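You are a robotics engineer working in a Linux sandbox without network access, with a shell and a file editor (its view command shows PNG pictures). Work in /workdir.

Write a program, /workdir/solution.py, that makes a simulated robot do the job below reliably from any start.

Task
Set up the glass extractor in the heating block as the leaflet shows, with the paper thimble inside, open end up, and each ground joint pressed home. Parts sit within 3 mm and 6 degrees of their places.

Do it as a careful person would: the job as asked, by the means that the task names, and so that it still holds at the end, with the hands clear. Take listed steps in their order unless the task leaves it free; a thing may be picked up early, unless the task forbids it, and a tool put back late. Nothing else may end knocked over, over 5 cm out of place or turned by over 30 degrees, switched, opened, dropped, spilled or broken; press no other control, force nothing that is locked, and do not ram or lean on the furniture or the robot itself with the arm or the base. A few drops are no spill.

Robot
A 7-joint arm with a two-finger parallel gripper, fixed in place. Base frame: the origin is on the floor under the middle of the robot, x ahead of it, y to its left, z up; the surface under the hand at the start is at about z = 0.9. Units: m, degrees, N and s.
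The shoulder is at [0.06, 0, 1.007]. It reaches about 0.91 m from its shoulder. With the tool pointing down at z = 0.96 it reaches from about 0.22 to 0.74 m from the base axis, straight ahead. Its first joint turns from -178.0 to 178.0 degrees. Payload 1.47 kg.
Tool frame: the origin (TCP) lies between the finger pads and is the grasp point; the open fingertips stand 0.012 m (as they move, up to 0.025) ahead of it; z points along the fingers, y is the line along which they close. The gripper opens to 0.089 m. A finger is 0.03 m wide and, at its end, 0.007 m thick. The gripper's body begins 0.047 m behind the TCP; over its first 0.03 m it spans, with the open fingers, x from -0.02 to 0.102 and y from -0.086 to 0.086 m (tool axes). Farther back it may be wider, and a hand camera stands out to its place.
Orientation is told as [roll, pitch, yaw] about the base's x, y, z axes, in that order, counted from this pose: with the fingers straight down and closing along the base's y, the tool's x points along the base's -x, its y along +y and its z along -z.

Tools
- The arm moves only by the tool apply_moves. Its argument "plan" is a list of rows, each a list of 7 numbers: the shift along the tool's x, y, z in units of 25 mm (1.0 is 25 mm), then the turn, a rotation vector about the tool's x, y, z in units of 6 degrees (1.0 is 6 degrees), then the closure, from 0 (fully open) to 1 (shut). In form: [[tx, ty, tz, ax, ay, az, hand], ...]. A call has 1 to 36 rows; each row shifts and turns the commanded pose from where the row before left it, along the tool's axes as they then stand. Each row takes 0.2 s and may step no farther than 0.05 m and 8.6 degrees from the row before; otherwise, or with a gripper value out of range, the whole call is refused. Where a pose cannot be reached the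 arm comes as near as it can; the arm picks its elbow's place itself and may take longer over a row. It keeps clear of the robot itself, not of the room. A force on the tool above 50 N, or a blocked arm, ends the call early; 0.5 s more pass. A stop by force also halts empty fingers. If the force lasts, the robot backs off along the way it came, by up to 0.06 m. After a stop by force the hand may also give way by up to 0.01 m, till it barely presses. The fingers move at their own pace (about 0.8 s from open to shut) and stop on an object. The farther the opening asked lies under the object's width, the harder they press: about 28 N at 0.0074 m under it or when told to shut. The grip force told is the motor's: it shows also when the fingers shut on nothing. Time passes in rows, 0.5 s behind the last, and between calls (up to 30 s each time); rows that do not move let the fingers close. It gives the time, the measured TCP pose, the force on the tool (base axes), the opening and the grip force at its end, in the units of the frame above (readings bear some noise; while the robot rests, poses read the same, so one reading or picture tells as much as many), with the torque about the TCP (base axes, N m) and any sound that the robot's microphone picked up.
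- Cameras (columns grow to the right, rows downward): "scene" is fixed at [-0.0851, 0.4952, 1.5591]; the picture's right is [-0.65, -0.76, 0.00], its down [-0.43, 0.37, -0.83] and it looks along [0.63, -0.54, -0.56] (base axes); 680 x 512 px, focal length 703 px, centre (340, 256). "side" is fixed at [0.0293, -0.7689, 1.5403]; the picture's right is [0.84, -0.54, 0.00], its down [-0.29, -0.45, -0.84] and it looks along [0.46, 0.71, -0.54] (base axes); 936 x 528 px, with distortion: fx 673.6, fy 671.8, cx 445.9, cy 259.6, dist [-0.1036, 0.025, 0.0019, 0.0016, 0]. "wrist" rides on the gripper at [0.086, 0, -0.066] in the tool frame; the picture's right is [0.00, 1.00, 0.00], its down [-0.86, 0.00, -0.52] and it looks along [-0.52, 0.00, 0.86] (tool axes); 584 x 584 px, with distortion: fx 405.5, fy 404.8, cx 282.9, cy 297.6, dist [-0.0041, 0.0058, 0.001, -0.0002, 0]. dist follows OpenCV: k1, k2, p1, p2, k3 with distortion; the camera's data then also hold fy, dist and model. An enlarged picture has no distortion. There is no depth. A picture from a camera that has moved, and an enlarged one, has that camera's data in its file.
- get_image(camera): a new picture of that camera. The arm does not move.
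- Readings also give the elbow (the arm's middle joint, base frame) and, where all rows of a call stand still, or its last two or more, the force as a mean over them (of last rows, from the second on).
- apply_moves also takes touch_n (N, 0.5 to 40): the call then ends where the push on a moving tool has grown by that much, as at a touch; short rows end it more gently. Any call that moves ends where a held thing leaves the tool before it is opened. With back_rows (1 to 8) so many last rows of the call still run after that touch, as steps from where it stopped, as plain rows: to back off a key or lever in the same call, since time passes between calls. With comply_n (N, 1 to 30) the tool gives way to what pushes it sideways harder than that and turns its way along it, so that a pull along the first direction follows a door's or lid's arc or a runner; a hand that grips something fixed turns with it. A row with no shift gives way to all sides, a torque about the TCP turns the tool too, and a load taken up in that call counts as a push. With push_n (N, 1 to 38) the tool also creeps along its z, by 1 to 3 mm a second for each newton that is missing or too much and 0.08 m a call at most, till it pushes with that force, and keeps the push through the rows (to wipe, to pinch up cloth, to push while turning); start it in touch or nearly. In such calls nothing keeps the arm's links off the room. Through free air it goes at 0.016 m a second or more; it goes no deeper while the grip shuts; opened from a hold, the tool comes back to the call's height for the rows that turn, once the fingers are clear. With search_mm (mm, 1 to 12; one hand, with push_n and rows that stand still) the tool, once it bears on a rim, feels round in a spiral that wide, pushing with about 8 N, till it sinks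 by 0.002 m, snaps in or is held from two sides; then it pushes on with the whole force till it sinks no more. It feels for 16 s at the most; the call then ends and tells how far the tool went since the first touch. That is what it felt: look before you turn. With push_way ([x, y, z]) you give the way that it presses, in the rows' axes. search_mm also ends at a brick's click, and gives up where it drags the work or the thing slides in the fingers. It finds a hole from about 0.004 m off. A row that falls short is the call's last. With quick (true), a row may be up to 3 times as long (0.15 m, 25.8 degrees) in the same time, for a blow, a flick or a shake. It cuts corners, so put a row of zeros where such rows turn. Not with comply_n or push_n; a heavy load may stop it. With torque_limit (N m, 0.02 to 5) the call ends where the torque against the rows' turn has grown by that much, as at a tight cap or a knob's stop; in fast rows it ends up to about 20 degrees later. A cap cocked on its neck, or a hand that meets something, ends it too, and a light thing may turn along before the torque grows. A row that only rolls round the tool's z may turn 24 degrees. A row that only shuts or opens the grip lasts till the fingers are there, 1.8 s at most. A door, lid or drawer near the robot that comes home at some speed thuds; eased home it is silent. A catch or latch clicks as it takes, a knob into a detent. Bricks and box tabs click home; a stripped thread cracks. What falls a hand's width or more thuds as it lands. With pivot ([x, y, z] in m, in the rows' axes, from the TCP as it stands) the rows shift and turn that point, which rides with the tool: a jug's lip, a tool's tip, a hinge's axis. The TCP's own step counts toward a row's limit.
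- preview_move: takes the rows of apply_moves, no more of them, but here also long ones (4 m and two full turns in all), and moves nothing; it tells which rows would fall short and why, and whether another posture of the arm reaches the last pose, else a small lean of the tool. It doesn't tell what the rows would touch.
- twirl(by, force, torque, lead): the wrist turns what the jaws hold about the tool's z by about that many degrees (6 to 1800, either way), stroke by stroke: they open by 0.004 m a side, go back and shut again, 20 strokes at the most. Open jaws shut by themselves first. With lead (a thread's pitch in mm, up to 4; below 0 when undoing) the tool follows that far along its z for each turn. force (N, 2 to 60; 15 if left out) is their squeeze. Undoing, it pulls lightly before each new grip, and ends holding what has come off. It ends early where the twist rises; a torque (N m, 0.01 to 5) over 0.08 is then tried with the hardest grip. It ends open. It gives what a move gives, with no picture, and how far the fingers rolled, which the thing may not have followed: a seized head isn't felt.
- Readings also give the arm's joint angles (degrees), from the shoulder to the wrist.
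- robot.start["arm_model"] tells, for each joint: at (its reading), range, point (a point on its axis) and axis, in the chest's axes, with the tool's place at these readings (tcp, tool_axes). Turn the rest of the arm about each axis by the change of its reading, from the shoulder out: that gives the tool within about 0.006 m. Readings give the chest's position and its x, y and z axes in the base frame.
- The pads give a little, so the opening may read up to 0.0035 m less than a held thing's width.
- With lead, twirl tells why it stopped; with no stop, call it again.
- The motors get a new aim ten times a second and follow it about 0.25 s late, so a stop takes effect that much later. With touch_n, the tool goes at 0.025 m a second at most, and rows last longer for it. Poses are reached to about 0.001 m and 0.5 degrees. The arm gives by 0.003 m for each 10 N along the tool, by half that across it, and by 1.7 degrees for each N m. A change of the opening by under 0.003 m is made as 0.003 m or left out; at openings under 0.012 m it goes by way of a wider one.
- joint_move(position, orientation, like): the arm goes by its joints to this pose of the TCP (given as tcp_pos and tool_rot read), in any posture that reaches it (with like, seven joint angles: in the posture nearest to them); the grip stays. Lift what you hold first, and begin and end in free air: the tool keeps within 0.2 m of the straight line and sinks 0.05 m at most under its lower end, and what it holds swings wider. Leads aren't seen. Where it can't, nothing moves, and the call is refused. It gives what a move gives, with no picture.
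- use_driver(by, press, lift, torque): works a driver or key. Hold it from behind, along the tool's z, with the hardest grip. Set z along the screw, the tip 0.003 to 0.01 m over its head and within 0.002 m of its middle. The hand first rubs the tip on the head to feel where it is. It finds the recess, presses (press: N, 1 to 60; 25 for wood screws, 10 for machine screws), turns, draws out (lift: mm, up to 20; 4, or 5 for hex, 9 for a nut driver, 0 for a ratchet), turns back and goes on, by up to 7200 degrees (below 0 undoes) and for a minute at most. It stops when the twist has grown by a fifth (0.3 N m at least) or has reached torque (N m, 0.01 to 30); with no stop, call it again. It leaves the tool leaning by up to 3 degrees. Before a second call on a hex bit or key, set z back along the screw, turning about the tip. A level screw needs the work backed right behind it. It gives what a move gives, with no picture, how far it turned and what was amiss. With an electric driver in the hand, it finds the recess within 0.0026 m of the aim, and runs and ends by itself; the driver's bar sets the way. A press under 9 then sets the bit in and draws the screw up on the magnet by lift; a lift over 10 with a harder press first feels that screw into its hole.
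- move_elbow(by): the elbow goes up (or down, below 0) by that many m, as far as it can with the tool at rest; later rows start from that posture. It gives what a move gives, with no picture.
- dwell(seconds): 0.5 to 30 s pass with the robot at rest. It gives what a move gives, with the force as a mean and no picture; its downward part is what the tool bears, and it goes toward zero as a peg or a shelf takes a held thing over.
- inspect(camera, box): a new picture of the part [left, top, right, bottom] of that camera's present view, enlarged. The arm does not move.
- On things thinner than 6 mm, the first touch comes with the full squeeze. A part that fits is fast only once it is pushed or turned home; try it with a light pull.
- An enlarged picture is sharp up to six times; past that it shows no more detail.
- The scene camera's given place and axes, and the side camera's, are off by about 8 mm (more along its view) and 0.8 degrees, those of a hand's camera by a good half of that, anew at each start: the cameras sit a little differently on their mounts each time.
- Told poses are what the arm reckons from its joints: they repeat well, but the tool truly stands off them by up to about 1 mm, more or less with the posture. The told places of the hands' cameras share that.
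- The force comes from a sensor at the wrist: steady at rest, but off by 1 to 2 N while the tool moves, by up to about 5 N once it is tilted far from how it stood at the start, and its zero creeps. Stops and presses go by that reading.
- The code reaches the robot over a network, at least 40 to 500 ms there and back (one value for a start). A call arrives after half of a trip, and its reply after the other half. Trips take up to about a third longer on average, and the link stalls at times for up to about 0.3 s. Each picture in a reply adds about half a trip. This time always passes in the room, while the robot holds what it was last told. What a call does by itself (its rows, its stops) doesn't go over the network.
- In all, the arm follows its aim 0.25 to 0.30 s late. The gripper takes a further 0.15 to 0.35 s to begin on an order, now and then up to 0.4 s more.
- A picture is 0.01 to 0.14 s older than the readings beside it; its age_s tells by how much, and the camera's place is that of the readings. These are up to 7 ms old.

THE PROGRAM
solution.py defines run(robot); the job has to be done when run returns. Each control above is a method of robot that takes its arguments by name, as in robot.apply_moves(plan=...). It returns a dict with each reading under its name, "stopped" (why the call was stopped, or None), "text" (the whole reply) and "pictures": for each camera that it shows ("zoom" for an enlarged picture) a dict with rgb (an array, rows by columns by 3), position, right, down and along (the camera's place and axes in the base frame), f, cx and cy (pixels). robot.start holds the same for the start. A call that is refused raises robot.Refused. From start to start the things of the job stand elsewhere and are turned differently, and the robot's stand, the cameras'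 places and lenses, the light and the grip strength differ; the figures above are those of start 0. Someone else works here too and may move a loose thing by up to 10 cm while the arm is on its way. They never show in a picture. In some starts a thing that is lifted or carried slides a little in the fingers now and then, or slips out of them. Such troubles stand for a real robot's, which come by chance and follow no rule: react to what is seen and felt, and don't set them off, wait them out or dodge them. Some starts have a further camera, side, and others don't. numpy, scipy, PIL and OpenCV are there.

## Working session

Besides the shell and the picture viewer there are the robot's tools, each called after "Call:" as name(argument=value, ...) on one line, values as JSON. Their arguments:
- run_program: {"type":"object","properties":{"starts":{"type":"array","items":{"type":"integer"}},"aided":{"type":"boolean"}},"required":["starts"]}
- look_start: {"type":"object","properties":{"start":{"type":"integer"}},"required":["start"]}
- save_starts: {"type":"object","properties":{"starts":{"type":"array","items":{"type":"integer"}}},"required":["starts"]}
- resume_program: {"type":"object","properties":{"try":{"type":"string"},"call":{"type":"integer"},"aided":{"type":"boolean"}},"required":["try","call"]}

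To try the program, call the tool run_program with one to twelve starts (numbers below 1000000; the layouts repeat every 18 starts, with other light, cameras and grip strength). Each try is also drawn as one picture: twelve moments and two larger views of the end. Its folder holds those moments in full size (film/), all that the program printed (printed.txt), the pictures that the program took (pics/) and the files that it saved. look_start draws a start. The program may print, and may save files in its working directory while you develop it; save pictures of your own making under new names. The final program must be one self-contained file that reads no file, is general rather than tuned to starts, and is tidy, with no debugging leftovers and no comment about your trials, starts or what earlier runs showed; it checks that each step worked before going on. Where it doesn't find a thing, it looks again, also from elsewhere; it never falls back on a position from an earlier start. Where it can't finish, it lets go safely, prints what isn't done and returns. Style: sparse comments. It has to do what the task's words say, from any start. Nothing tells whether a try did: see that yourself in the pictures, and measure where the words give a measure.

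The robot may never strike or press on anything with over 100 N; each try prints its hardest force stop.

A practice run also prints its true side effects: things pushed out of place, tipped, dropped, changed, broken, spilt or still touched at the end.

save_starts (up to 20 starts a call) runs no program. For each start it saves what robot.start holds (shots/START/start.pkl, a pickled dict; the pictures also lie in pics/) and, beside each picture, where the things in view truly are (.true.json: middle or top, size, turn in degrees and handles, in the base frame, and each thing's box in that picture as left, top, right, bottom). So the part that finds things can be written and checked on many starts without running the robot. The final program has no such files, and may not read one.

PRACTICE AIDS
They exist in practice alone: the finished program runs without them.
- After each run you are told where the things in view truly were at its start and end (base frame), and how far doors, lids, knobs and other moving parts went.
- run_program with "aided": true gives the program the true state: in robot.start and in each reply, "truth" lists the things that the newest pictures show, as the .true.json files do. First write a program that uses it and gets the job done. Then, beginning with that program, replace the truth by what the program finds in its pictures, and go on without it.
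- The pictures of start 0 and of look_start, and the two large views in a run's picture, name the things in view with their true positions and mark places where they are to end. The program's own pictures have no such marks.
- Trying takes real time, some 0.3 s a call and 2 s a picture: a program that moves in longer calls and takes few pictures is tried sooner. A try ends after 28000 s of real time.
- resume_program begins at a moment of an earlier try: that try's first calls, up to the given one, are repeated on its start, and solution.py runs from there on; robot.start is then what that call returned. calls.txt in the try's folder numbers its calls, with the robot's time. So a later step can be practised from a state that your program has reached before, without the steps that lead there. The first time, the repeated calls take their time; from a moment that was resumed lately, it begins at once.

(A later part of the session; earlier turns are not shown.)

```bash
cd /workdir; cat src/c_vision.py src/d_arm.py
```

```text
class View:
    """A picture with its camera; doubt is how far (m) the camera may truly be from where it is thought."""

    def __init__(self, picture, mount_error=np.eye(4), table_colour=None, hidden=(), doubt=0.0004):
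        self.rgb = picture['rgb']
        self.told = frame(picture['position'], picture['along'], picture['right'])
        self.camera = self.told @ mount_error
        self.f, self.centre, self.doubt = picture['f'], np.array([picture['cx'], picture['cy']]) - 0.5, doubt
        self.size = np.array(self.rgb.shape[1::-1])
        self.packed = cv2.GaussianBlur(self.rgb.astype(np.uint16) * 256, (0, 0), 0.8)
        self.noise = max(float(np.median(np.abs(self.gradients()[0][::2, ::2]))) * 1.5, 0.25)
        self.table_colour = np.median(self.logarithm()[::2, ::2], (0, 1)) if table_colour is None else table_colour
        self.hidden = list(hidden)
        self.cover_only([])

    def logarithm(self):
        return np.log(self.packed / np.float32(256) + 3)

    def gradients(self):
        return [cv2.Sobel(self.packed, cv2.CV_32F, *way, scale=1 / 2048) for way in ((1, 0), (0, 1))]

    def sample(self, pixels):
        return cv2.remap(self.packed, pixels.astype(np.float32), None, cv2.INTER_LINEAR,
                         borderMode=cv2.BORDER_REPLICATE) / np.float32(256)

    def project(self, points):
        p = local(self.camera, points)
        return self.f * p[..., :2] / np.maximum(p[..., 2:], 0.02) + self.centre

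    def scale(self, point):
        return self.f / max(local(self.camera, point)[2], 0.05)

    def shows(self, points):
        u, v = np.round(self.project(points)).astype(int).T
        inside = (u >= 0) & (v >= 0) & (u < self.size[0]) & (v < self.size[1])
        return inside & (self.covered[np.clip(v, 0, self.size[1] - 1), np.clip(u, 0, self.size[0] - 1)] == 0)

    def cover_only(self, outlines):
        """Leaves the robot and what each of these sets of points spans out of account."""
        self.covered, self.cache = np.zeros(self.rgb.shape[:2], np.uint8), {}
        for points in self.hidden + outlines:
            points = points[local(self.camera, points)[:, 2] > 0.02]
            if len(points) > 2:
                hull = cv2.convexHull(np.clip(self.project(points), -9999, 9999).astype(np.int32))
                cv2.fillConvexPoly(self.covered, hull, 1)
                cv2.polylines(self.covered, [hull], True, 1, 7)

    def colour(self, name):
        r, g, b = np.moveaxis(self.logarithm() - np.float32(self.table_colour), -1, 0)
        red, blue = r - g, b - g
        tests = {'wood': (red - 0.1, -blue - 0.15, 0.7 - red), 'red': ((red - 0.45) / 2,), 'blue': ((blue - red - 0.5) / 3, (b + 1.3) / 3),
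                 'teal': ((-red - 0.06) * 1.5, blue + 0.25, 0.7 - g), 'green': (-red - 0.07, (-blue - 0.1) / 2), 'white': (blue - 0.05,),
                 'dark': ((np.median(r[::4, ::4]) - r - 0.9) / 3,)}
        return np.clip(np.min(tests[name], 0) / 0.1, 0, 1)

    def sharp_edges(self):
        """Directions of sharp edges as doubled angles, of a length up to 1; soft shadows give none."""
        if 'sharp' not in self.cache:
            gx, gy = (g - cv2.GaussianBlur(g, (0, 0), 2) for g in self.gradients())
            xx, yy, xy = (cv2.GaussianBlur((a * b).mean(2), (0, 0), 1.2) for a, b in ((gx, gx), (gy, gy), (gx, gy)))
            power = xx + yy
            usual = np.median(power if self.covered.all() else power[self.covered == 0]) + 0.02
            way = np.dstack([xx - yy, 2 * xy]) / (power + 4 * usual + 0.2 * cv2.dilate(power, np.ones((7, 7))))[..., None]
            self.cache['sharp'] = np.rint(120 * way * (self.covered == 0)[..., None]).astype(np.int8)
        return self.cache['sharp'] * PERCENT

    def field(self, kind, blur):
        """Edge directions, glints or a colour, spread over so many pixels: in per cent, with a border of zeros."""
        blur = 1.4 ** round(np.log(max(blur, 0.7)) / np.log(1.4))
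        if self.cache.get(kind, [None])[0] != blur:
            if kind in ('edges', 'glints'):
                way = self.sharp_edges()
                size = np.hypot(way[..., :1], way[..., 1:])
            if kind == 'edges':
                spread = cv2.GaussianBlur(np.dstack([way * size, size ** 2]), (0, 0), blur)
                out = spread[..., :2] / (spread[..., 2:] + 0.12)
            elif kind == 'glints':
                out = np.clip(cv2.GaussianBlur(size, (0, 0), 4 + blur) * 4 - 0.6, 0, 1)
            else:
                out = np.minimum(cv2.GaussianBlur(self.colour(kind) * (self.covered == 0), (0, 0), blur + 1) * 1.5, 1)
            out = np.rint(100 * np.dstack([out, self.covered == 0])).astype(np.int8)
            self.cache[kind] = blur, np.pad(out, ((1, 1), (1, 1), (0, 0)))
        return self.cache[kind][1]

    def pick(self, field, p):
        depth = np.maximum(p[..., 2], 0.02)
        u, v = (np.clip(p[..., k] / depth * self.f + (self.centre[k] + 1.5), 0, self.size[k] + 1).astype(np.int32) for k in (0, 1))
        return field.reshape(-1, field.shape[2]).take(v * field.shape[1] + u, 0) * PERCENT

    def evidence(self, shape, poses, blur, every=1):
        """How well the picture bears out each pose (about -0.2 to 0.8), and the share of the thing in sight."""
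        seen_from = (np.linalg.inv(self.camera) @ poses).astype(np.float32)
        eye = -np.einsum('nji,nj->ni', seen_from[:, :3, :3], seen_from[:, :3, 3])
        points, tangents, weight = shape.outline(eye, every)
        p, t = placed(seen_from, points), tangents @ seen_from[:, :3, :3].transpose(0, 2, 1)
        du, dv = (t[..., k] * p[..., 2] - t[..., 2] * p[..., k] for k in (0, 1))
        found = self.pick(self.field('edges', blur), p)
        match = ((dv * dv - du * du) * found[..., 0] - 2 * du * dv * found[..., 1]) / (du * du + dv * dv + 1e-14)
        whole = (shape.edges[:, 12].sum() * (0.8 if shape.glass else 1) + np.where(shape.walls[:, 9] == 0, 1, 0.6) @ np.maximum(shape.walls[:, 10], 0)) / every
        score = (weight * (match - 0.2) * found[..., 2]).sum(1) / whole
        weight = np.maximum(weight, 0)
        for colour, spots, share, either in shape.spots:
            tint = self.pick(self.field(colour, blur), placed(seen_from, spots.astype(np.float32))).reshape(len(poses), -1, either, 2).max(2)
            score += share * ((tint[..., 0] - 0.3 * (share > 0)) * tint[..., 1]).mean(1)
        return score, (weight * found[..., 2]).sum(1) / (weight.sum(1) + 1e-9)

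    def offsets(self, shape, T, width):
        """Outline points, the way in which each can be measured, how far off the edge lies there, and how surely."""
        points, tangents, weight = (a[0] for a in shape.outline(local(T, self.camera[None, :3, 3])))
        points, tangents = placed(T, points), tangents @ T[:3, :3].T
        keep = (weight > 0) & self.shows(points)
        if keep.sum() < 4:
            return np.zeros((0, 3)), np.zeros((0, 3)), np.zeros(0), np.zeros(0)
        points, tangents, weight = points[keep], tangents[keep], weight[keep]
        scale = self.scale(points.mean(0))
        at = self.project(points)
        along = unit(self.project(points + 1e-4 * tangents) - at)
        across = along[:, ::-1] * [-1, 1]
        sigma = max(width * scale, 1.0)
        steps = np.linspace(-2.5, 2.5, 2 * int(2.5 * sigma + 3) + 1) * sigma
        strip = np.linspace(-1, 1, 5) * np.clip(0.0015 * scale, 2, 7)
        where = at[:, None, None] + steps[:, None, None] * across[:, None, None] + strip[:, None] * along[:, None, None]
        where = where.reshape(len(at), -1, 2)
        slopes = [(self.sample(where + d[:, None]) - self.sample(where - d[:, None])) / 2 for d in (across, along)]
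        over, beside = ((slope.reshape(len(at), len(steps), 5, 3).mean(2) ** 2).mean(2) for slope in slopes)
        power = np.maximum(over - 3 * beside, 0)
        strength = power / (power + 3 * self.noise ** 2 + 0.25 * power.max(1, keepdims=True))
        pull = strength ** 2 * np.exp(-0.5 * (steps / sigma) ** 2)
        total = pull.sum(1) * (steps[1] - steps[0])
        offset = pull @ steps / (pull.sum(1) + 1e-9)
        gradient = np.stack([((self.project(points + 1e-4 * e) - at) * across).sum(1) for e in np.eye(3)], 1) / 1e-4
        return points, gradient / scale, offset / scale, weight * total / (total + 0.25)


class Camera:
    def __init__(self, robot, name):
        self.robot, self.name = robot, name
        self.lens = View(robot.start['pictures'][name])
        self.barrel = robot.start['pictures'][name].get('dist', [0])[0]
        self.error, self.table_colour = np.eye(4), None

    def picture(self, at, half, hidden):
        """The part of the camera's view round a pixel, enlarged."""
        half = np.clip(half, self.lens.size / 12, self.lens.size / 2)
        at = np.clip(at, half, self.lens.size - half)
        time.sleep(0.15)
        zoom = self.robot.inspect(camera=self.name, box=[int(b) for b in (*(at - half), *(at + half))])['pictures']['zoom']
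        return View(zoom, self.error, self.table_colour, hidden, 0.0006 if self.name == 'wrist' else 0.001)

    def picture_of(self, centre, span, hidden):
        self.lens.camera = self.lens.told @ self.error
        off = self.lens.project(centre) - self.lens.centre
        at = self.lens.centre + off * (1 + self.barrel * min(off @ off / self.lens.f ** 2, 1))
        return self.picture(at, span * self.lens.scale(centre) * self.lens.size / self.lens.size.min(), hidden)


def support(shape, poses, views, tolerance, every=1):
    """Mean evidence over the views that show the thing."""
    score, seen = np.zeros((2, len(poses)))
    centres = middle(shape, poses)
    for view in views:
        slack = 0.5 * shape.span * view.scale(centres.mean(0))
        inside = np.flatnonzero((np.abs(view.project(centres) - view.size / 2) < view.size / 2 + slack).all(1))
        for batch in np.array_split(inside, len(inside) // 600 + 1) if len(inside) else ():
            evidence, share = view.evidence(shape, poses[batch], tolerance * view.scale(centres[inside].mean(0)), every)
            score[batch] += evidence
            seen[batch] += share
    return score / np.maximum(seen, 0.85) ** 0.8 * min(len(views), 2) ** -0.2


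def middle(shape, T):
    return placed(T, shape.middle)[..., 0, :]


def best_apart(shape, poses, scores, count, apart):
    marks = np.c_[middle(shape, poses), 0.03 * poses[:, :3, 2], 0.015 * poses[:, :3, 0] * (not isinstance(shape, Part))]
    order, chosen = np.argsort(-scores)[:count * 60], []
    while len(order) and len(chosen) < count:
        chosen.append(order[0])
        order = order[np.linalg.norm(marks[order] - marks[order[0]], axis=1) > apart]
    return poses[chosen], scores[chosen]


def climb(shape, poses, views, tolerances, tries=60, ways=None):
    """Random hill climbing from each pose."""
    ways = [liberty(shape, T) if ways is None else ways for T in poses]
    for tolerance in tolerances:
        twists = np.array([RANDOM.normal(size=(tries, len(w))) @ w for w in ways]) * tolerance / MM
        twists *= np.r_[0, RANDOM.uniform(0.2, 1.2, tries - 1)][:, None]
        trials = twisted(np.repeat(poses, tries, 0), twists.reshape(-1, 6), np.repeat(middle(shape, poses), tries, 0))
        scores = support(shape, trials, views, tolerance).reshape(-1, tries)
        poses = trials.reshape(-1, tries, 4, 4)[np.arange(len(poses)), scores.argmax(1)]
    return poses, scores.max(1)


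Fit = namedtuple('Fit', 'poses scores views mount')


def fit(things, views, widths=(2, 1.4, 1, 0.7, 0.5, 0.5), mount=None, height_doubt=0.0):
    """Least squares on the edges of (shape, pose, freedom) triples.

    With mount, the camera's mounting error is fitted too, and with height_doubt a common height of the things.
    """
    ends = np.cumsum([0] + [len(ways) for _, _, ways in things])
    common = ends[-1] + 3 * len(views)
    x = np.zeros(common + 7)
    mount_doubt = np.array([0.007] * 3 + [0.012] * 3)
    cameras, views = [view.camera for view in views], [copy.copy(view) for view in views]

    def poses():
        return [shifted(twisted(T, x[a:b] @ ways, middle(shape, T)), UP * x[-1] * height_doubt)
                for (shape, T, ways), a, b in zip(things, ends, ends[1:])]

    def correction():
        return twisted(np.eye(4), x[common:-1] * mount_doubt, 0)

    for width in np.repeat(widths, 2) * MM:
        normal, right = np.eye(len(x)), -x
        for k, view in enumerate(views):
            own = slice(ends[-1] + 3 * k, ends[-1] + 3 * k + 3)
            view.camera = shifted(cameras[k] @ correction(), x[own] * view.doubt)
            for (shape, _, ways), T, a, b in zip(things, poses(), ends, ends[1:]):
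                points, way, offset, weight = view.offsets(shape, T, width)
                rows = np.zeros((len(points), len(x)))
                rows[:, a:b] = np.c_[way, np.cross(points - middle(shape, T), way)] @ ways.T
                rows[:, own] = -way * view.doubt
                if mount is not None:
                    seen = way @ view.camera[:3, :3]
                    rows[:, common:-1] = -np.c_[seen, np.cross(local(view.camera, points), seen)] * mount_doubt
                    rows[:, -1] = way[:, 2] * height_doubt
                weight = weight / (1 + (offset / width) ** 2) / (width + 0.0003) ** 2
                normal, right = normal + rows.T @ (rows * weight[:, None]), right + rows.T @ (weight * offset)
        x = x + np.linalg.solve(normal, right)
    scores = [support(shape, T[None], views, 0.5 * MM)[0] for (shape, _, _), T in zip(things, poses())]
    return Fit(poses(), scores, views, None if mount is None else mount @ correction())


class Arm:
    """The arm's joints; postures and poses come in batches."""

    def __init__(self, start):
        model = start['arm_model']
        chest = np.array(start['chest axes'])
        self.points = np.array(model['point']) @ chest + start['chest position']
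        self.axes = unit(np.array(model['axis']) @ chest)
        to_zero = self.links(-np.radians([model['at']]))
        self.points, self.axes = (a[0] for a in self.joints(to_zero))
        self.tool = to_zero[0, 6] @ tool_pose(start)
        self.low, self.high = np.radians(model['range']).T + [[0.1], [-0.1]]
        self.low[[1, 3]] = np.radians([-60, 44])

    def links(self, q):
        cross = np.cross(np.eye(3), self.axes[:, None])
        turn = np.eye(3) + np.sin(q)[..., None, None] * cross + (1 - np.cos(q))[..., None, None] * (cross @ cross)
        links = np.tile(np.eye(4), (len(q), 7, 1, 1))
        links[..., :3, :3] = turn
        links[..., :3, 3] = self.points - np.einsum('njab,jb->nja', turn, self.points)
        for j in range(1, 7):
            links[:, j] = links[:, j - 1] @ links[:, j]
        return links

    def joints(self, links):
        turn = links[..., :3, :3]
        return np.einsum('njab,jb->nja', turn, self.points) + links[..., :3, 3], np.einsum('njab,jb->nja', turn, self.axes)

    def tool_at(self, q):
        return self.links(q)[:, 6] @ self.tool

    def solve(self, goals, q, steps=25):
        """The postures next to q that give these tool poses, and whether they do."""
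        q, miss = np.clip(q, self.low, self.high), np.ones(len(q))
        busy = np.arange(len(q))
        for _ in range(steps):
            links = self.links(q[busy])
            (points, axes), now = self.joints(links), links[:, 6] @ self.tool
            turn = np.einsum('nab,nb->na', now[:, :3, :3], turn_between(now, goals[busy]))
            error = np.c_[goals[busy, :3, 3] - now[:, :3, 3], 0.3 * turn]
            miss[busy] = np.linalg.norm(error, axis=1)
            jacobian = np.concatenate([np.cross(axes, now[:, None, :3, 3] - points), 0.3 * axes], 2)
            ease = np.tile([1, 1, 0.6, 1, 1, 1, 1], (len(busy), 1))
            for _ in range(2):
                eased = jacobian * ease[..., None]
                step = ease * (eased @ np.linalg.solve(eased.transpose(0, 2, 1) @ eased + 3e-4 * np.eye(6), error[..., None]))[..., 0]
                ease = ease * np.where(step > 0, q[busy] < self.high, q[busy] > self.low)
            step *= 0.4 / np.maximum(np.abs(step).max(1, keepdims=True), 0.4)
            q[busy] = np.clip(q[busy] + step, self.low, self.high)
            busy = busy[miss[busy] > 0.0005]
            if not len(busy):
                break
        return q, miss < 0.001

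    def postures(self, goals):
        """Postures for these tool poses, each with the index of its pose."""
        wrist = goals[:, :3, 3] - 0.25 * goals[:, :3, 2] - self.points[0]
        index = np.flatnonzero(np.linalg.norm(wrist, axis=1) < 0.73)
        if not len(index):
            return np.zeros((0, 7)), index
        wrist = wrist[index]
        bend = np.arccos(np.clip(np.linalg.norm(wrist, axis=1) / 0.66, 0, 0.95))
        q = np.zeros((len(index), 7))
        q[:, 0], q[:, 1], q[:, 3] = azimuth(wrist), np.arccos(unit(wrist)[:, 2]) - bend - 0.2, 0.4 + 2 * bend
        basis = frame(0.0, self.axes[4], np.cross(self.axes[5], self.axes[4]))[:3, :3]
        rest = self.links(q)[:, 3, :3, :3].transpose(0, 2, 1) @ goals[index, :3, :3] @ self.tool[:3, :3].T
        q[:, 4:] = Rotation.from_matrix(basis.T @ rest @ basis).as_euler('ZYZ')
        flipped = q * [1, 1, 1, 1, 1, -1, 1] + [0, 0, 0, 0, np.pi, 0, np.pi]
        index = np.tile(index, 2)
        q, found = self.solve(goals[index], wrap(np.vstack([q, flipped])))
        return q[found], index[found]

    def strain(self, q):
        """Grows as a posture gets awkward."""
        room = np.minimum(q - self.low, self.high - q)
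        return (0.4 * np.abs(q[:, 2]) + 0.15 * q[:, 4] ** 2 + 2.5 * np.maximum(0.3 - room, 0).sum(1)
                + 2 * np.maximum(0.35 - np.abs(q[:, 5]), 0))

    def bulk(self, q):
        """Tool poses, spheres round the forearm and the wrist, and the rods that the hand has to keep clear of."""
        links = self.links(q)
        points, axes = self.joints(links)
        wrist = points[:, 4]
        centres = ([wrist - back * axes[:, 4] for back in np.linspace(0.06, 0.34, 6)]
                   + [points[:, 3], points[:, 6], wrist + 0.04 * axes[:, 5], wrist - 0.04 * axes[:, 5]])
        rods = [(points[:, 0] - 0.3 * UP, points[:, 0], 0.1), (points[:, 0], points[:, 3], 0.08), (centres[5], wrist, 0.05)]
        return links[:, 6] @ self.tool, np.stack(centres, 1), rods


def tips_ahead(opening):
    return np.sqrt(0.055 ** 2 - (opening / 2 - 0.009) ** 2) - 0.030


FINGER = np.array([(x, y, 0, 0) for x, y in zip(*grid(np.linspace(-15, 15, 5), [0, 7]))]
                  + [(x, 0, -back, 0) for x, back in zip(*grid([-15, 15], [7, 14, 21, 28, 36, 45]))]
                  + [(x, r, -back, r) for back, r, count in ((5, 5, 4), (13, 7, 3), (23, 8.5, 3), (35, 10, 2), (52, 15, 1))
                     for x in np.linspace(r - 15, 15 - r, count)]) * MM
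FINGER_OUTLINE = np.array([(x, y, z) for x in (-15, 16) for y, z in ((-0.3, 0.5), (7, 0.5), (13, -12), (25, -55), (0, -55))]) * MM
PALM = np.array([(0, -25, -88, 24), (0, 0, -88, 24), (0, 25, -88, 24), (0, 0, -122, 46), (0, 0, -160, 52), (0, 0, -205, 56),
                 (-45, 0, -130, 36), (92, 0, -77, 28), (72, 0, -102, 18), (55, 0, -122, 18)]) * MM


def hand(opening):
    """Spheres (x, y, z, radius) that fill the hand, in the tool frame: one finger, the other, then the rest."""
    half = opening / 2
    finger = np.vstack([FINGER + [0, half, tips_ahead(opening), 0], (0, half + 0.024, -0.06, 0.02),
                        (0, half / 2 + 0.032, -0.085, 0.022), (0, half / 2 + 0.016, -0.05, 0.008)])
    return np.vstack([finger, finger * [1, -1, 1, 1], PALM])


def loaded(part, in_hand, width):
    return np.vstack([hand(width), np.c_[placed(in_hand, part.skin), np.zeros(len(part.skin))]])


class Bench:
    """Where the things are thought to be, and (as ghosts) where a lost one may be as well."""
    REACH = 0.86

    def __init__(self, arm, level, poses):
        self.arm, self.level, self.poses, self.ghosts = arm, level, poses, []

    def gaps(self, points, without=()):
        """Distances to the nearest thing, exact up to some centimetres."""
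        gap = np.minimum(points[..., 2] - self.level,
                         np.maximum(self.REACH - np.hypot(points[..., 0], points[..., 1]), points[..., 2] - self.level - 0.45))
        for shape, T in [*self.poses.items(), *self.ghosts]:
            if shape not in without:
                near = ((points - middle(shape, T)) ** 2).sum(-1) < (shape.span + 0.08) ** 2
                gap[near] = np.minimum(gap[near], shape.distance(local(T, points[near])))
        return gap

    def room(self, poses, spheres, without=()):
        return (self.gaps(placed(poses, spheres[..., :3]), without) - spheres[..., 3]).min(-1)

    def arm_room(self, q):
        tool, centres, rods = self.arm.bulk(q)
        spheres = hand(OPEN)
        spheres = spheres[(spheres[:, 3] > 0.006) & (spheres[:, 2] > -0.14)]
        own = [(rod_gap(placed(tool, spheres[:, :3]), a[:, None], b[:, None]) - spheres[:, 3]).min(1) - r for a, b, r in rods]
        return np.min([self.gaps(centres).min(1) - 0.065, *own], 0)

    def route(self, start, goal, load, carried=None):
        """Postures to pass so that the load's spheres touch nothing, and a carried axis leans no more than it must."""
        ends = np.array([start, goal])
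        rise = np.r_[np.linspace(0, 0.25, 11), RANDOM.uniform(0, 0.3, 69)]
        shift = (RANDOM.normal(size=(80, 2, 3)) * np.maximum(np.arange(80) - 10, 0)[:, None, None] * 0.002).clip(-0.25, 0.25)
        tools = self.arm.tool_at(ends)
        height = tools[:, 2, 3]
        shift[..., 2] = np.maximum(shift[..., 2] + height.min() + rise[:, None] * 1.5 - height, 0)
        vias = self.arm.solve(shifted(tools, shift).reshape(-1, 4, 4), np.tile(ends, (80, 1)), 12)[0].reshape(80, 2, 7)
        vias[0] = ends
        for via in vias:
            corners = np.vstack([start, via, goal])
            corners = corners[np.r_[True, np.abs(np.diff(corners, axis=0)).max(1) > 0.02]]
            corners = np.vstack([corners[:max(len(corners) - 1, 1)], goal])
            path = subdivided(corners, 0.03)
            tools = self.arm.tool_at(path)
            room = np.minimum(self.room(tools, load), self.arm_room(path) + 0.015)
            gone = np.linalg.norm(tools[:, None, :3, 3] - tools[[0, -1], :3, 3], axis=2)
            need = np.minimum((room[[0, -1]] - 0.002 + 0.15 * gone).min(1), 0.018)
            lean = np.zeros(2) if carried is None else np.arccos(np.clip(tools[:, 2, :3] @ carried, -1, 1))
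            if (room >= need).all() and lean.max() < lean[[0, -1]].max() * 1.3 + 0.3:
                return corners
        return None


def subdivided(corners, step):
    legs = [np.linspace(a, b, int(np.abs((b - a) / step).max()) + 2)[1:] for a, b in zip(corners, corners[1:])]
    return np.vstack([corners[0], *legs])
```

```bash
cd /workdir; cat src/e_robot.py src/g_plan.py src/x_dev.py
```

```text
STRIDES = np.array([0.9, 0.6, 0.9, 0.7, 1.1, 0.9, 2.2])


class Worker:
    """Moves the arm among the known things and takes pictures."""

    def __init__(self, robot):
        self.robot, self.reading = robot, robot.start
        self.arm = Arm(robot.start)
        self.bench = Bench(self.arm, 0.9, {})
        self.wrist, self.fixed = Camera(robot, 'wrist'), []
        self.mount = np.linalg.inv(self.tool) @ self.wrist.lens.told
        self.opening, self.held, self.in_hand, self.held_width = OPEN, None, None, 0.0
        self.snaps, self.ends = 0, []

    @property
    def tool(self):
        return tool_pose(self.reading)

    @property
    def posture(self):
        return np.radians(self.reading['joint angles'])

    def load(self):
        return loaded(self.held, self.in_hand, self.held_width) if self.held else hand(self.opening)

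    def call(self, control, **arguments):
        self.reading = getattr(self.robot, control)(**arguments)
        heard = self.reading['text'].partition('heard:')[2].partition('\n')[0]
        self.snaps = max(self.snaps + heard.count('snap') - heard.count('pop'), 0)
        if self.held and ('left the tool' in self.reading['text'] or self.reading['grip_width'] < self.held_width - 0.003):
            part, self.held = self.held, None
            self.call('dwell', seconds=1.5)
            if self.reading['grip_width'] > 0.008 and self.reading['grip_force'] > 4:
                self.held, self.held_width = part, self.reading['grip_width']
                raise Trouble(f'the {part.name} slid in the fingers')
            self.bench.ghosts += [(part, T) for T in self.ends if np.linalg.norm((T - self.tool @ self.in_hand)[:2, 3]) < 0.06]
            raise Trouble(f'the {part.name} slipped out of the fingers')
        return self.reading

    def rows(self, plan, **options):
        closure = 1 - self.opening / OPEN
        return self.call('apply_moves', plan=[[*map(float, row), float(closure)] for row in plan], **options)

    def set_opening(self, opening):
        if opening != self.opening:
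            self.opening = opening
            self.rows(np.zeros((3, 6)))
        return self.reading['grip_width']

    def slide(self, goal, step=0.02, **options):
        """Moves the tool in a straight line and tells whether it got there."""
        start = self.tool
        shift, turn = local(start, goal[:3, 3]), turn_between(start, goal)
        count = int(min(max(np.linalg.norm(shift) / step, np.linalg.norm(turn) / 0.1), 35)) + 1
        shifts = Rotation.from_rotvec(np.outer(np.arange(count), turn / count)).inv().apply(shift / count)
        self.rows(np.c_[shifts / 0.025, np.tile(np.degrees(turn) / 6 / count, (count, 1))], **options)
        return np.linalg.norm(self.tool[:3, 3] - goal[:3, 3]) < 0.0025

    def travel(self, goal, posture):
        """Goes to a tool pose round everything that is known, and tells whether it got there."""
        for stride in (1, 0.35):
            path = self.bench.route(self.posture, posture, self.load(), self.in_hand[:3, 2] if self.held else None)
            if path is None:
                return False
            path = subdivided(path, stride * STRIDES)[1:]
            with suppress(self.robot.Refused):
                if all(self.swing(T, q) for q, T in zip(path, [*self.arm.tool_at(path)[:-1], goal])):
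                    return True
        return False

    def swing(self, goal, posture):
        self.call('joint_move', position=goal[:3, 3].tolist(), orientation=tool_angles(goal),
                  like=np.degrees(posture).tolist())
        if self.reading['stopped']:
            raise Trouble('the arm was stopped on its way')
        return np.abs(self.posture - posture).max() < 0.5

    def fingers(self):
        outline = FINGER_OUTLINE + [0, self.reading['grip_width'] / 2, tips_ahead(self.reading['grip_width'])]
        return [placed(self.tool, outline * [1, side, 1]) for side in (1, -1)]

    def picture_of(self, centre, span):
        self.wrist.lens.told = self.tool @ self.mount
        return self.wrist.picture_of(centre, span, self.fingers())

    def picture_from(self, camera, centre, span):
        """A picture by a fixed camera, without what the arm hides in it."""
        _, centres, rods = self.arm.bulk(self.posture[None])
        spheres = hand(self.reading['grip_width'])
        spheres = spheres[spheres[:, 3] > 0.012]
        spheres = np.vstack([np.c_[placed(self.tool, spheres[:, :3]), spheres[:, 3]], np.c_[centres[0], np.full(len(centres[0]), 0.055)],
                             *(np.c_[np.linspace(a[0], b[0], 8), np.full(8, 0.07)] for a, b, _ in rods[:2])])
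        eye = camera.lens.told
        spheres = spheres[local(eye, spheres[:, :3])[:, 2] < local(eye, centre)[2] + 0.02]
        ring = heading(circle(10)) @ eye[:3, :3].T
        return camera.picture_of(centre, span, self.fingers() + [s[:3] + s[3] * ring for s in spheres])

    def tiles(self):
        size = self.wrist.lens.size
        return [self.wrist.picture(size * at, size / 4, self.fingers()) for at in np.transpose(grid([0.25, 0.75], [0.25, 0.75]))]

    def go_to_see(self, cameras, costs):
        """Takes the hand camera to the handiest of these poses and gives its index, or None."""
        goals = cameras @ np.linalg.inv(self.mount)
        free = np.flatnonzero(np.isfinite(costs))
        free = free[(self.bench.room(goals[free], self.load()) > 0.02) & (goals[free, 2, 3] > self.bench.level + 0.11)]
        q, index = self.arm.postures(goals[free])
        index = free[index]
        if len(q):
            costs = costs[index] + self.arm.strain(q) + 0.25 * np.abs(q - self.posture) @ [1, 1, 1, 1, 0.8, 0.8, 0.4]
            costs[self.bench.arm_room(q) < 0.005] = np.inf
            for k in np.argsort(costs)[:8]:
                if np.isfinite(costs[k]) and self.travel(goals[index[k]], q[k]):
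                    return index[k]
        return None

    def close_ups(self, shape, T, dips, margin=0.025):
        """Pictures of a thing from several sides, looking down by about so many degrees."""
        centre, span = middle(shape, T), shape.span + margin
        way, down, roll, distance = grid(circle(12), np.radians([25, 40, 52, 64, 76, 88]), circle(4), 0.11 + span * np.array([1.1, 1.6]))
        sight = heading(way) * np.cos(down)[:, None] - np.outer(np.sin(down), UP)
        right = Rotation.from_rotvec(sight * roll[:, None]).apply(heading(way + np.pi / 2))
        cameras = frame(centre - sight * distance[:, None], sight, right)
        marks = placed(T, shape.middle * [[0.4], [1], [2]])
        rays = marks[:, None] - sight[:, None, None] * np.linspace(0.01, 0.2, 14)[:, None]
        others = [s for s in self.bench.poses if s is shape or self.bench.poses[s][2, 3] < T[2, 3] - 0.005 and s.glass]
        hidden = (self.bench.gaps(rays, others).min(2) < 0.004).sum(1)
        costs = 1.5 * hidden + 4 * distance
        views = []
        for dip in dips:
            k = self.go_to_see(cameras, costs + np.abs(np.degrees(down) - dip) / (20 if dip < 90 else 4))
            if k is None:
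                break
            views.append(self.picture_of(centre, span))
            costs = costs + np.maximum(55 - np.degrees(np.arccos(np.clip(sight @ sight[k], -1, 1))), 0) ** 2 / 400
        return views

    def park(self):
        """Lifts the hand well clear of everything."""
        way, out, high = grid(azimuth(self.tool[:3, 3]) + np.radians([0, -20, 20]), [0.36, 0.42], [0.36, 0.42])
        places = heading(way) * out[:, None] + np.outer(self.bench.level + high, UP)
        self.go_to_see(frame(places, -UP, -heading(way)) @ self.mount, -20 * high)

    def overview(self, sweep=0):
        """Pictures from straight above, in an arc round the place that the scene camera looks at."""
        scene = View(self.robot.start['pictures']['scene']).camera
        shoulder = self.arm.points[0] * [1, 1, 0]
        ahead = azimuth(scene[:3, 3] + scene[:3, 2] * (self.bench.level - scene[2, 3]) / scene[2, 2] - shoulder)
        ways = ahead + np.radians([-52, -26, 0, 26, 52] if sweep % 2 else [-36, -12, 12, 36])
        out, high, roll = grid(np.array([0.53, 0.5, 0.46, 0.4]), [0.43, 0.47, 0.51], np.radians([-90, -75, -105]))
        costs = 20 * (high + np.abs(out - (0.53, 0.46, 0.4)[sweep])) + np.abs(roll + np.pi / 2)
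        views = []
        for way in ways if self.posture[0] < ahead else ways[::-1]:
            places = shoulder + np.outer(out, heading(way)) + np.outer(self.bench.level + high, UP)
            self.go_to_see(frame(places, -UP, heading(way + roll)), costs)
            views += self.tiles()
        return views

def grips(part, T):
    """Tool poses in the part's frame, with the part's width there and how poor each hold is."""
    ways = circle(24) if upright(T) else np.radians(np.add(*grid([0, 180], [-30, -22, -15, -8, 0, 8, 15, 22, 30])))
    way, tilt, depth, zone = grid(azimuth(np.cross(UP, T[2, :3] + 1e-9)) + ways, np.radians(np.arange(-120, 121, 15)),
                                  [0.015] if upright(T) else [0.014, 0.01, 0.006], range(len(GRIPS[part])))
    edge, end, width, poor = np.array(GRIPS[part])[zone].T
    sin, cos = np.abs(np.sin(tilt)), np.abs(np.cos(tilt))
    beyond = depth - 0.015 * cos
    inward = heading(way + np.pi / 2) * np.where(tilt < 0, -1, 1)[:, None]
    z = inward * sin[:, None] - np.outer(end * np.cos(tilt), UP)
    tips = np.outer(edge + end * 0.015 * sin, UP) + inward * beyond[:, None]
    poses = frame(tips - z * tips_ahead(width)[:, None], z, np.cross(heading(way), z))
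    axis = placed(np.linalg.inv(poses), np.outer(np.arange(0, part.length, MM), UP))
    contact = ((np.abs(axis[..., 0]) < 0.014) & (np.abs(tips_ahead(width)[:, None] - 0.018 - axis[..., 2]) < 0.017)).sum(1)
    costs = 12 / np.clip(contact, 1, 20) + 0.3 * sin * upright(T) + 100 * (0.015 - depth) + 2 * (np.abs(tilt) > 1.6)
    costs += poor * (not upright(T)) + 0.5 * zone * upright(T)
    pad = np.c_[(*grid(np.linspace(-0.015, 0.015, 5), [0], np.linspace(-0.03, 0, 6)),)]
    pads = placed(poses, pad + np.c_[0 * width, width / 2, tips_ahead(width)][:, None])
    keep = (contact > 4) & (part.distance(pads).min(1) > -0.0008) & ~((np.abs(axis[..., 0]) < 0.04) & (axis[..., 2] < -0.035)).any(1) & ((T @ poses)[:, 2, 2] < 0.05)
    return poses[keep], width[keep], costs[keep]


# Poses to put a part in, with their costs, how deep it dips in there, and from how high it is let down.
Places = namedtuple('Places', 'goals costs depth rise')
Move = namedtuple('Move', 'part grip width opening goal depth rise over_part over_goal final cost')


class Planner(Finder):
    """Chooses grips and postures."""

    def __init__(self, robot):
        super().__init__(robot)
        self.origin, self.vacated = None, []

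    def handling(self, tools, widths, play, rise, part):
        """For tool poses that are reached from above: the cost of each, and the posture up there."""
        _, first, same = np.unique(np.c_[tools.reshape(-1, 16), widths].round(4) + 0.0, axis=0, return_index=True, return_inverse=True)
        tools, widths = tools[first], widths[first]
        room = np.full(len(tools), -1.0)
        for width in np.unique(widths):
            chosen = (widths == width) & (tools[:, 2, 2] < 0.05)
            spheres = np.vstack([hand(width), hand(width + 2 * play)])
            room[chosen] = np.min([self.bench.room(shifted(tools[chosen], UP * up), spheres, [part]) for up in (0, 0.02, rise)], 0)
        free = np.flatnonzero(room > 0.0015)
        low, index = self.arm.postures(tools[free])
        index = free[index]
        costs, postures = np.full(len(tools), np.inf), np.zeros((len(tools), 7))
        if len(index):
            high, found = self.arm.solve(shifted(tools[index], UP * rise), low)
            cost = np.maximum(self.arm.strain(low), self.arm.strain(high)) + 0.004 / np.minimum(room[index], 0.015)
            cost[~found | (np.abs(high - low).max(1) > 0.6) | (np.minimum(self.bench.arm_room(low), self.bench.arm_room(high)) < 0.003)] = np.inf
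            order = np.argsort(-cost)
            costs[index[order]], postures[index[order]] = cost[order], high[order]
        return costs[same.ravel()], postures[same.ravel()]

    def plan(self, part, places, final=False):
        """The best move that takes the part to one of these places, or None."""
        T, (goals, goal_costs, depth, rise) = self.bench.poses[part], places
        holds, widths, costs = grips(part, T)
        spheres = np.array([hand(width) for width in widths])
        sweep = np.vstack([np.outer([0, 0.02, 0.04], pose[2, :3]) for pose in (T, goals[0])])
        own = (part.rod_distance(placed(holds, spheres[..., :3]) + sweep[:, None, None]) - spheres[..., 3]).min((0, 2))
        options = []
        for play, extra in ((0.008, 0), (0.003, 1.5)):
            taking, over_part = self.handling(T @ holds, widths, play, 0.05, part)
            usable = np.isfinite(taking) & (own > 0.001) & ~(upright(goals[0]) & (holds[:, 2, 3] < 0.025))
            hold, goal = grid(np.argsort(np.where(usable, costs + taking, np.inf))[:min(usable.sum(), 300)], np.arange(len(goals)))
            if len(hold):
                leaving, over_goal = self.handling(goals[goal] @ holds[hold], widths[hold], play, rise, part)
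                total = extra + costs[hold] + taking[hold] + goal_costs[goal] + leaving + 0.15 * np.abs(over_goal - over_part[hold]).sum(1)
                options += [Move(part, holds[h], widths[h], widths[h] + 2 * play, goals[goal[k]], depth, rise, over_part[h], over_goal[k], final, total[k])
                            for k in np.argsort(total)[:10] for h in [hold[k]] if np.isfinite(total[k])]
        others = Bench(self.arm, self.bench.level, {shape: pose for shape, pose in self.bench.poses.items() if shape is not part})
        for move in sorted(options, key=lambda move: move.cost):
            in_hand = np.linalg.inv(move.grip)
            if others.route(move.over_part, move.over_goal, loaded(part, in_hand, move.width), in_hand[:3, 2]) is not None:
                return move
        return None

    def free_spots(self, part, count):
        """Spots on the table between the things, with the most room round them, and how cramped each is."""
        corners = np.array([middle(shape, T) for shape, T in self.bench.poses.items()] + [self.origin[:3, 3]] + self.vacated)
        spots = RANDOM.dirichlet(np.full(len(corners), 0.3), 1000) @ corners
        spots[:, 2] = self.bench.level
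        ring = spots[:, None] + heading(circle(12)) * np.array([0.001, 0.035, 0.07])[:, None, None, None] + UP * 0.03
        costs = 100 * (0.03 - self.bench.gaps(ring, [part]).min((0, 2))) + 10 * np.abs(np.linalg.norm(spots[:, :2], axis=1) - 0.5)
        spots, costs = best_apart(BLOCK, frame(spots), -costs, count, 0.05)
        return spots[:, :3, 3], -costs

    def seats(self, part):
        seat = self.seat(part)
        goals = seat[None] if part.rods else rolled(frame(seat[:3, 3], UP, self.bench.poses[part][:3, 0])[None], 24)
        if part is THIMBLE:
            goals = np.vstack([shifted(goals, UP * (BODY.length + 0.002 - edge - SEATS[part][1])) for edge, *_ in GRIPS[part]])
        return Places(goals, 150 * (goals[:, 2, 3] - goals[:, 2, 3].min()), 0.02 if part is THIMBLE else SEATS[part][2], SEATS[part][2] + 0.018)

    def stands(self, part, keenness=0.3):
        """Upright places in the holder or on the table, best turned as on the stack when seen from the robot."""
        spots, costs = (self.hole(part)[None, :3, 3], np.zeros(1)) if part in HOLES else self.free_spots(part, 3)
        block = self.bench.poses[BLOCK]
        spot, turn = grid(np.arange(len(spots)), wrap(circle(24)))
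        goals = frame(spots[spot], UP, heading(turn + azimuth(block[:3, 0]) + azimuth(spots[spot]) - azimuth(block[:3, 3])))
        return Places(goals, costs[spot] + np.abs(turn) * bool(part.rods) * keenness, 0.022 * (part in HOLES), 0.045)

    def beds(self, part, across):
        """Places to lie with room round them, best with the top towards the robot; across is the part's way to keep level."""
        spots, costs = self.free_spots(part, 5)
        spot, turn = grid(np.arange(len(spots)), wrap(circle(12)))
        axis = heading(azimuth(spots[spot]) + np.pi + turn)
        goals = frame(0.0, axis, np.cross(UP, axis)) @ frame(0.0, UP, across * [1, -1, 0] + 1e-9)
        goals[:, :3, 3] = spots[spot] - axis * part.length / 2
        goals[:, 2, 3] += self.bench.level - placed(goals, part.skin)[..., 2].min(1)
        return Places(goals, costs[spot] + 0.5 * np.abs(turn), 0.0, 0.05)

    def next_move(self, part):
        """Onto the stack if that can be done, else onto its feet, else into the open."""
        T = self.origin = self.bench.poses[part]
        return (upright(T) and self.plan(part, self.seats(part), final=True)
                or self.plan(part, self.stands(part, 3 if upright(T) else 0.3))
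                or self.plan(part, self.beds(part, np.cross(UP, T[:3, 2]) @ T[:3, :3])))
import pickle, traceback
NAMES={'heating block':BLOCK,'extraction flask':FLASK,'paper thimble':THIMBLE,'extractor body':BODY,'coil condenser':CONDENSER,'drying tube':TUBE,'glassware holder':HOLDER,'leaflet':LEAFLET}
LOG=open('log.txt','w')
def log(*a):
    print(*[np.round(x,1) if isinstance(x,np.ndarray) else '%.2f'%x if isinstance(x,float) else x for x in a],file=LOG,flush=True)
class Spy:
    def __init__(s,r): s.r=r; s.start=r.start; s.Refused=r.Refused; s.truth={}; s.pics=[]; s.notes=[]; s.n=0
    def __getattr__(s,n):
        def f(**k):
            s.n+=1
            try: out=getattr(s.r,n)(**k)
            except s.Refused as e: log('   REFUSED',n,str(e)[:150],s.w.reading['joint angles'],np.round(k.get('like',0)),s.w.reading['tcp_pos'],np.round(k.get('position',0),3).tolist()); raise
            for t in out.get('truth',[]) or []: s.truth[t['name']]=t
            ex=[l[:130] for l in out['text'].split('\n') if l.split(':')[0] not in ('time_s','tcp_pos','tool_rot','ft_force','torque','grip_width','grip_force','joint angles','elbow','chest position','chest axes','mean force') and not l.startswith('joints allow')]
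            if n=='apply_moves':
                opts={a:b for a,b in k.items() if a in('touch_n','push_n')}
                still=not np.any(np.array(k['plan'])[:,:6])
                if [e for e in ex if 'as much as' not in e] or (ex and k.get('touch_n',0)>5) or k.get('push_n',0)>5 or (still and not opts and out['grip_force']>2): log('   #%d'%s.n,*['%s=%s'%o for o in opts.items()],'z',out['tcp_pos'][2].__format__('.4f'),'F',out['ft_force'],'M',out['torque'],'w','%.4f'%out['grip_width'],out['grip_force'],*['TOUCH' if 'as much as' in e else e for e in ex])
            if n=='joint_move':
                d=np.abs(np.array(out['joint angles'])-k['like']).max()
                if d>25 or out['stopped'] or 'heard' in out['text']: log('   #%d jm like off'%s.n,round(d),np.round(k['like']),out['joint angles'],out['stopped'],*ex)
            if n=='inspect':
                p=dict(out['pictures']['zoom']); p['rgb']=cv2.imencode('.jpg',p['rgb'],[1,95])[1]
                s.pics.append((k['camera'],s.w.reading,p,dict(s.truth)))
            return out
        return f
def note(w,tag,shape,T,*more):
    spy=w.robot; t=next((spy.truth[k] for k,v in NAMES.items() if v is shape and k in spy.truth),None); txt=''
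    if t and tag not in('move','lower','trouble'):
        c=placed(T,np.array([{BODY:[0.004,0,0.06],CONDENSER:[0,0.0125,0.0595],LEAFLET:[0,0,0.133]}.get(shape,shape.middle[0])]))[0]
        txt='e%s'%np.round((c-t['centre'])*1000,1)
        if shape in(BODY,CONDENSER,BLOCK,HOLDER): txt+=' dyaw %.1f'%np.degrees(wrap(azimuth(T[:3,0])-np.radians(t['yaw'])))
        txt+=' tilt %.1f/%.0f'%(np.degrees(np.arccos(np.clip(T[2,2],-1,1))),t['tilt'])
    if tag=='move':
        m=more[0]; more=['a%d%s s%d w%.0f c%.1f%s'%(round(np.degrees(np.arccos(-m.grip[2,2]))),'^' if m.grip[2,0]>0 else 'v',m.grip[2,3]*1000,m.width*1000,m.cost,'' if m.opening-m.width>0.01 else ' tight'),'to',str(T[:3,3].round(3))]
    spy.notes.append((tag,shape.name,T,len(spy.pics),w.wrist.error,w.wrist.table_colour,{s.name:p for s,p in w.bench.poses.items()},w.in_hand))
    log('%d t%.0f p%d'%(len(spy.notes)-1,w.reading['time_s'],len(spy.pics)),tag,shape.name.split()[-1],txt,*more)
Worker.note=note
_picture=Camera.picture
def picture(c,at,half,hidden):
    v=_picture(c,at,half,hidden); c.robot.pics[-1]+=((c.error,c.table_colour,hidden,v.doubt),); return v
Camera.picture=picture
_run=run; _init=Job.__init__
def init(w,spy): _init(w,spy); spy.w=w
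Job.__init__=init
def run(robot):
    spy=Spy(robot)
    try: _run(spy)
    except Exception as e: log(traceback.format_exc()[-900:]); print('EXC',repr(e))
    finally: import resource; log('peak MB %d cpu %d'%(resource.getrusage(0).ru_maxrss/1024,time.process_time())); pickle.dump((robot.start,spy.pics,spy.notes),open('log.pkl','wb'))
```

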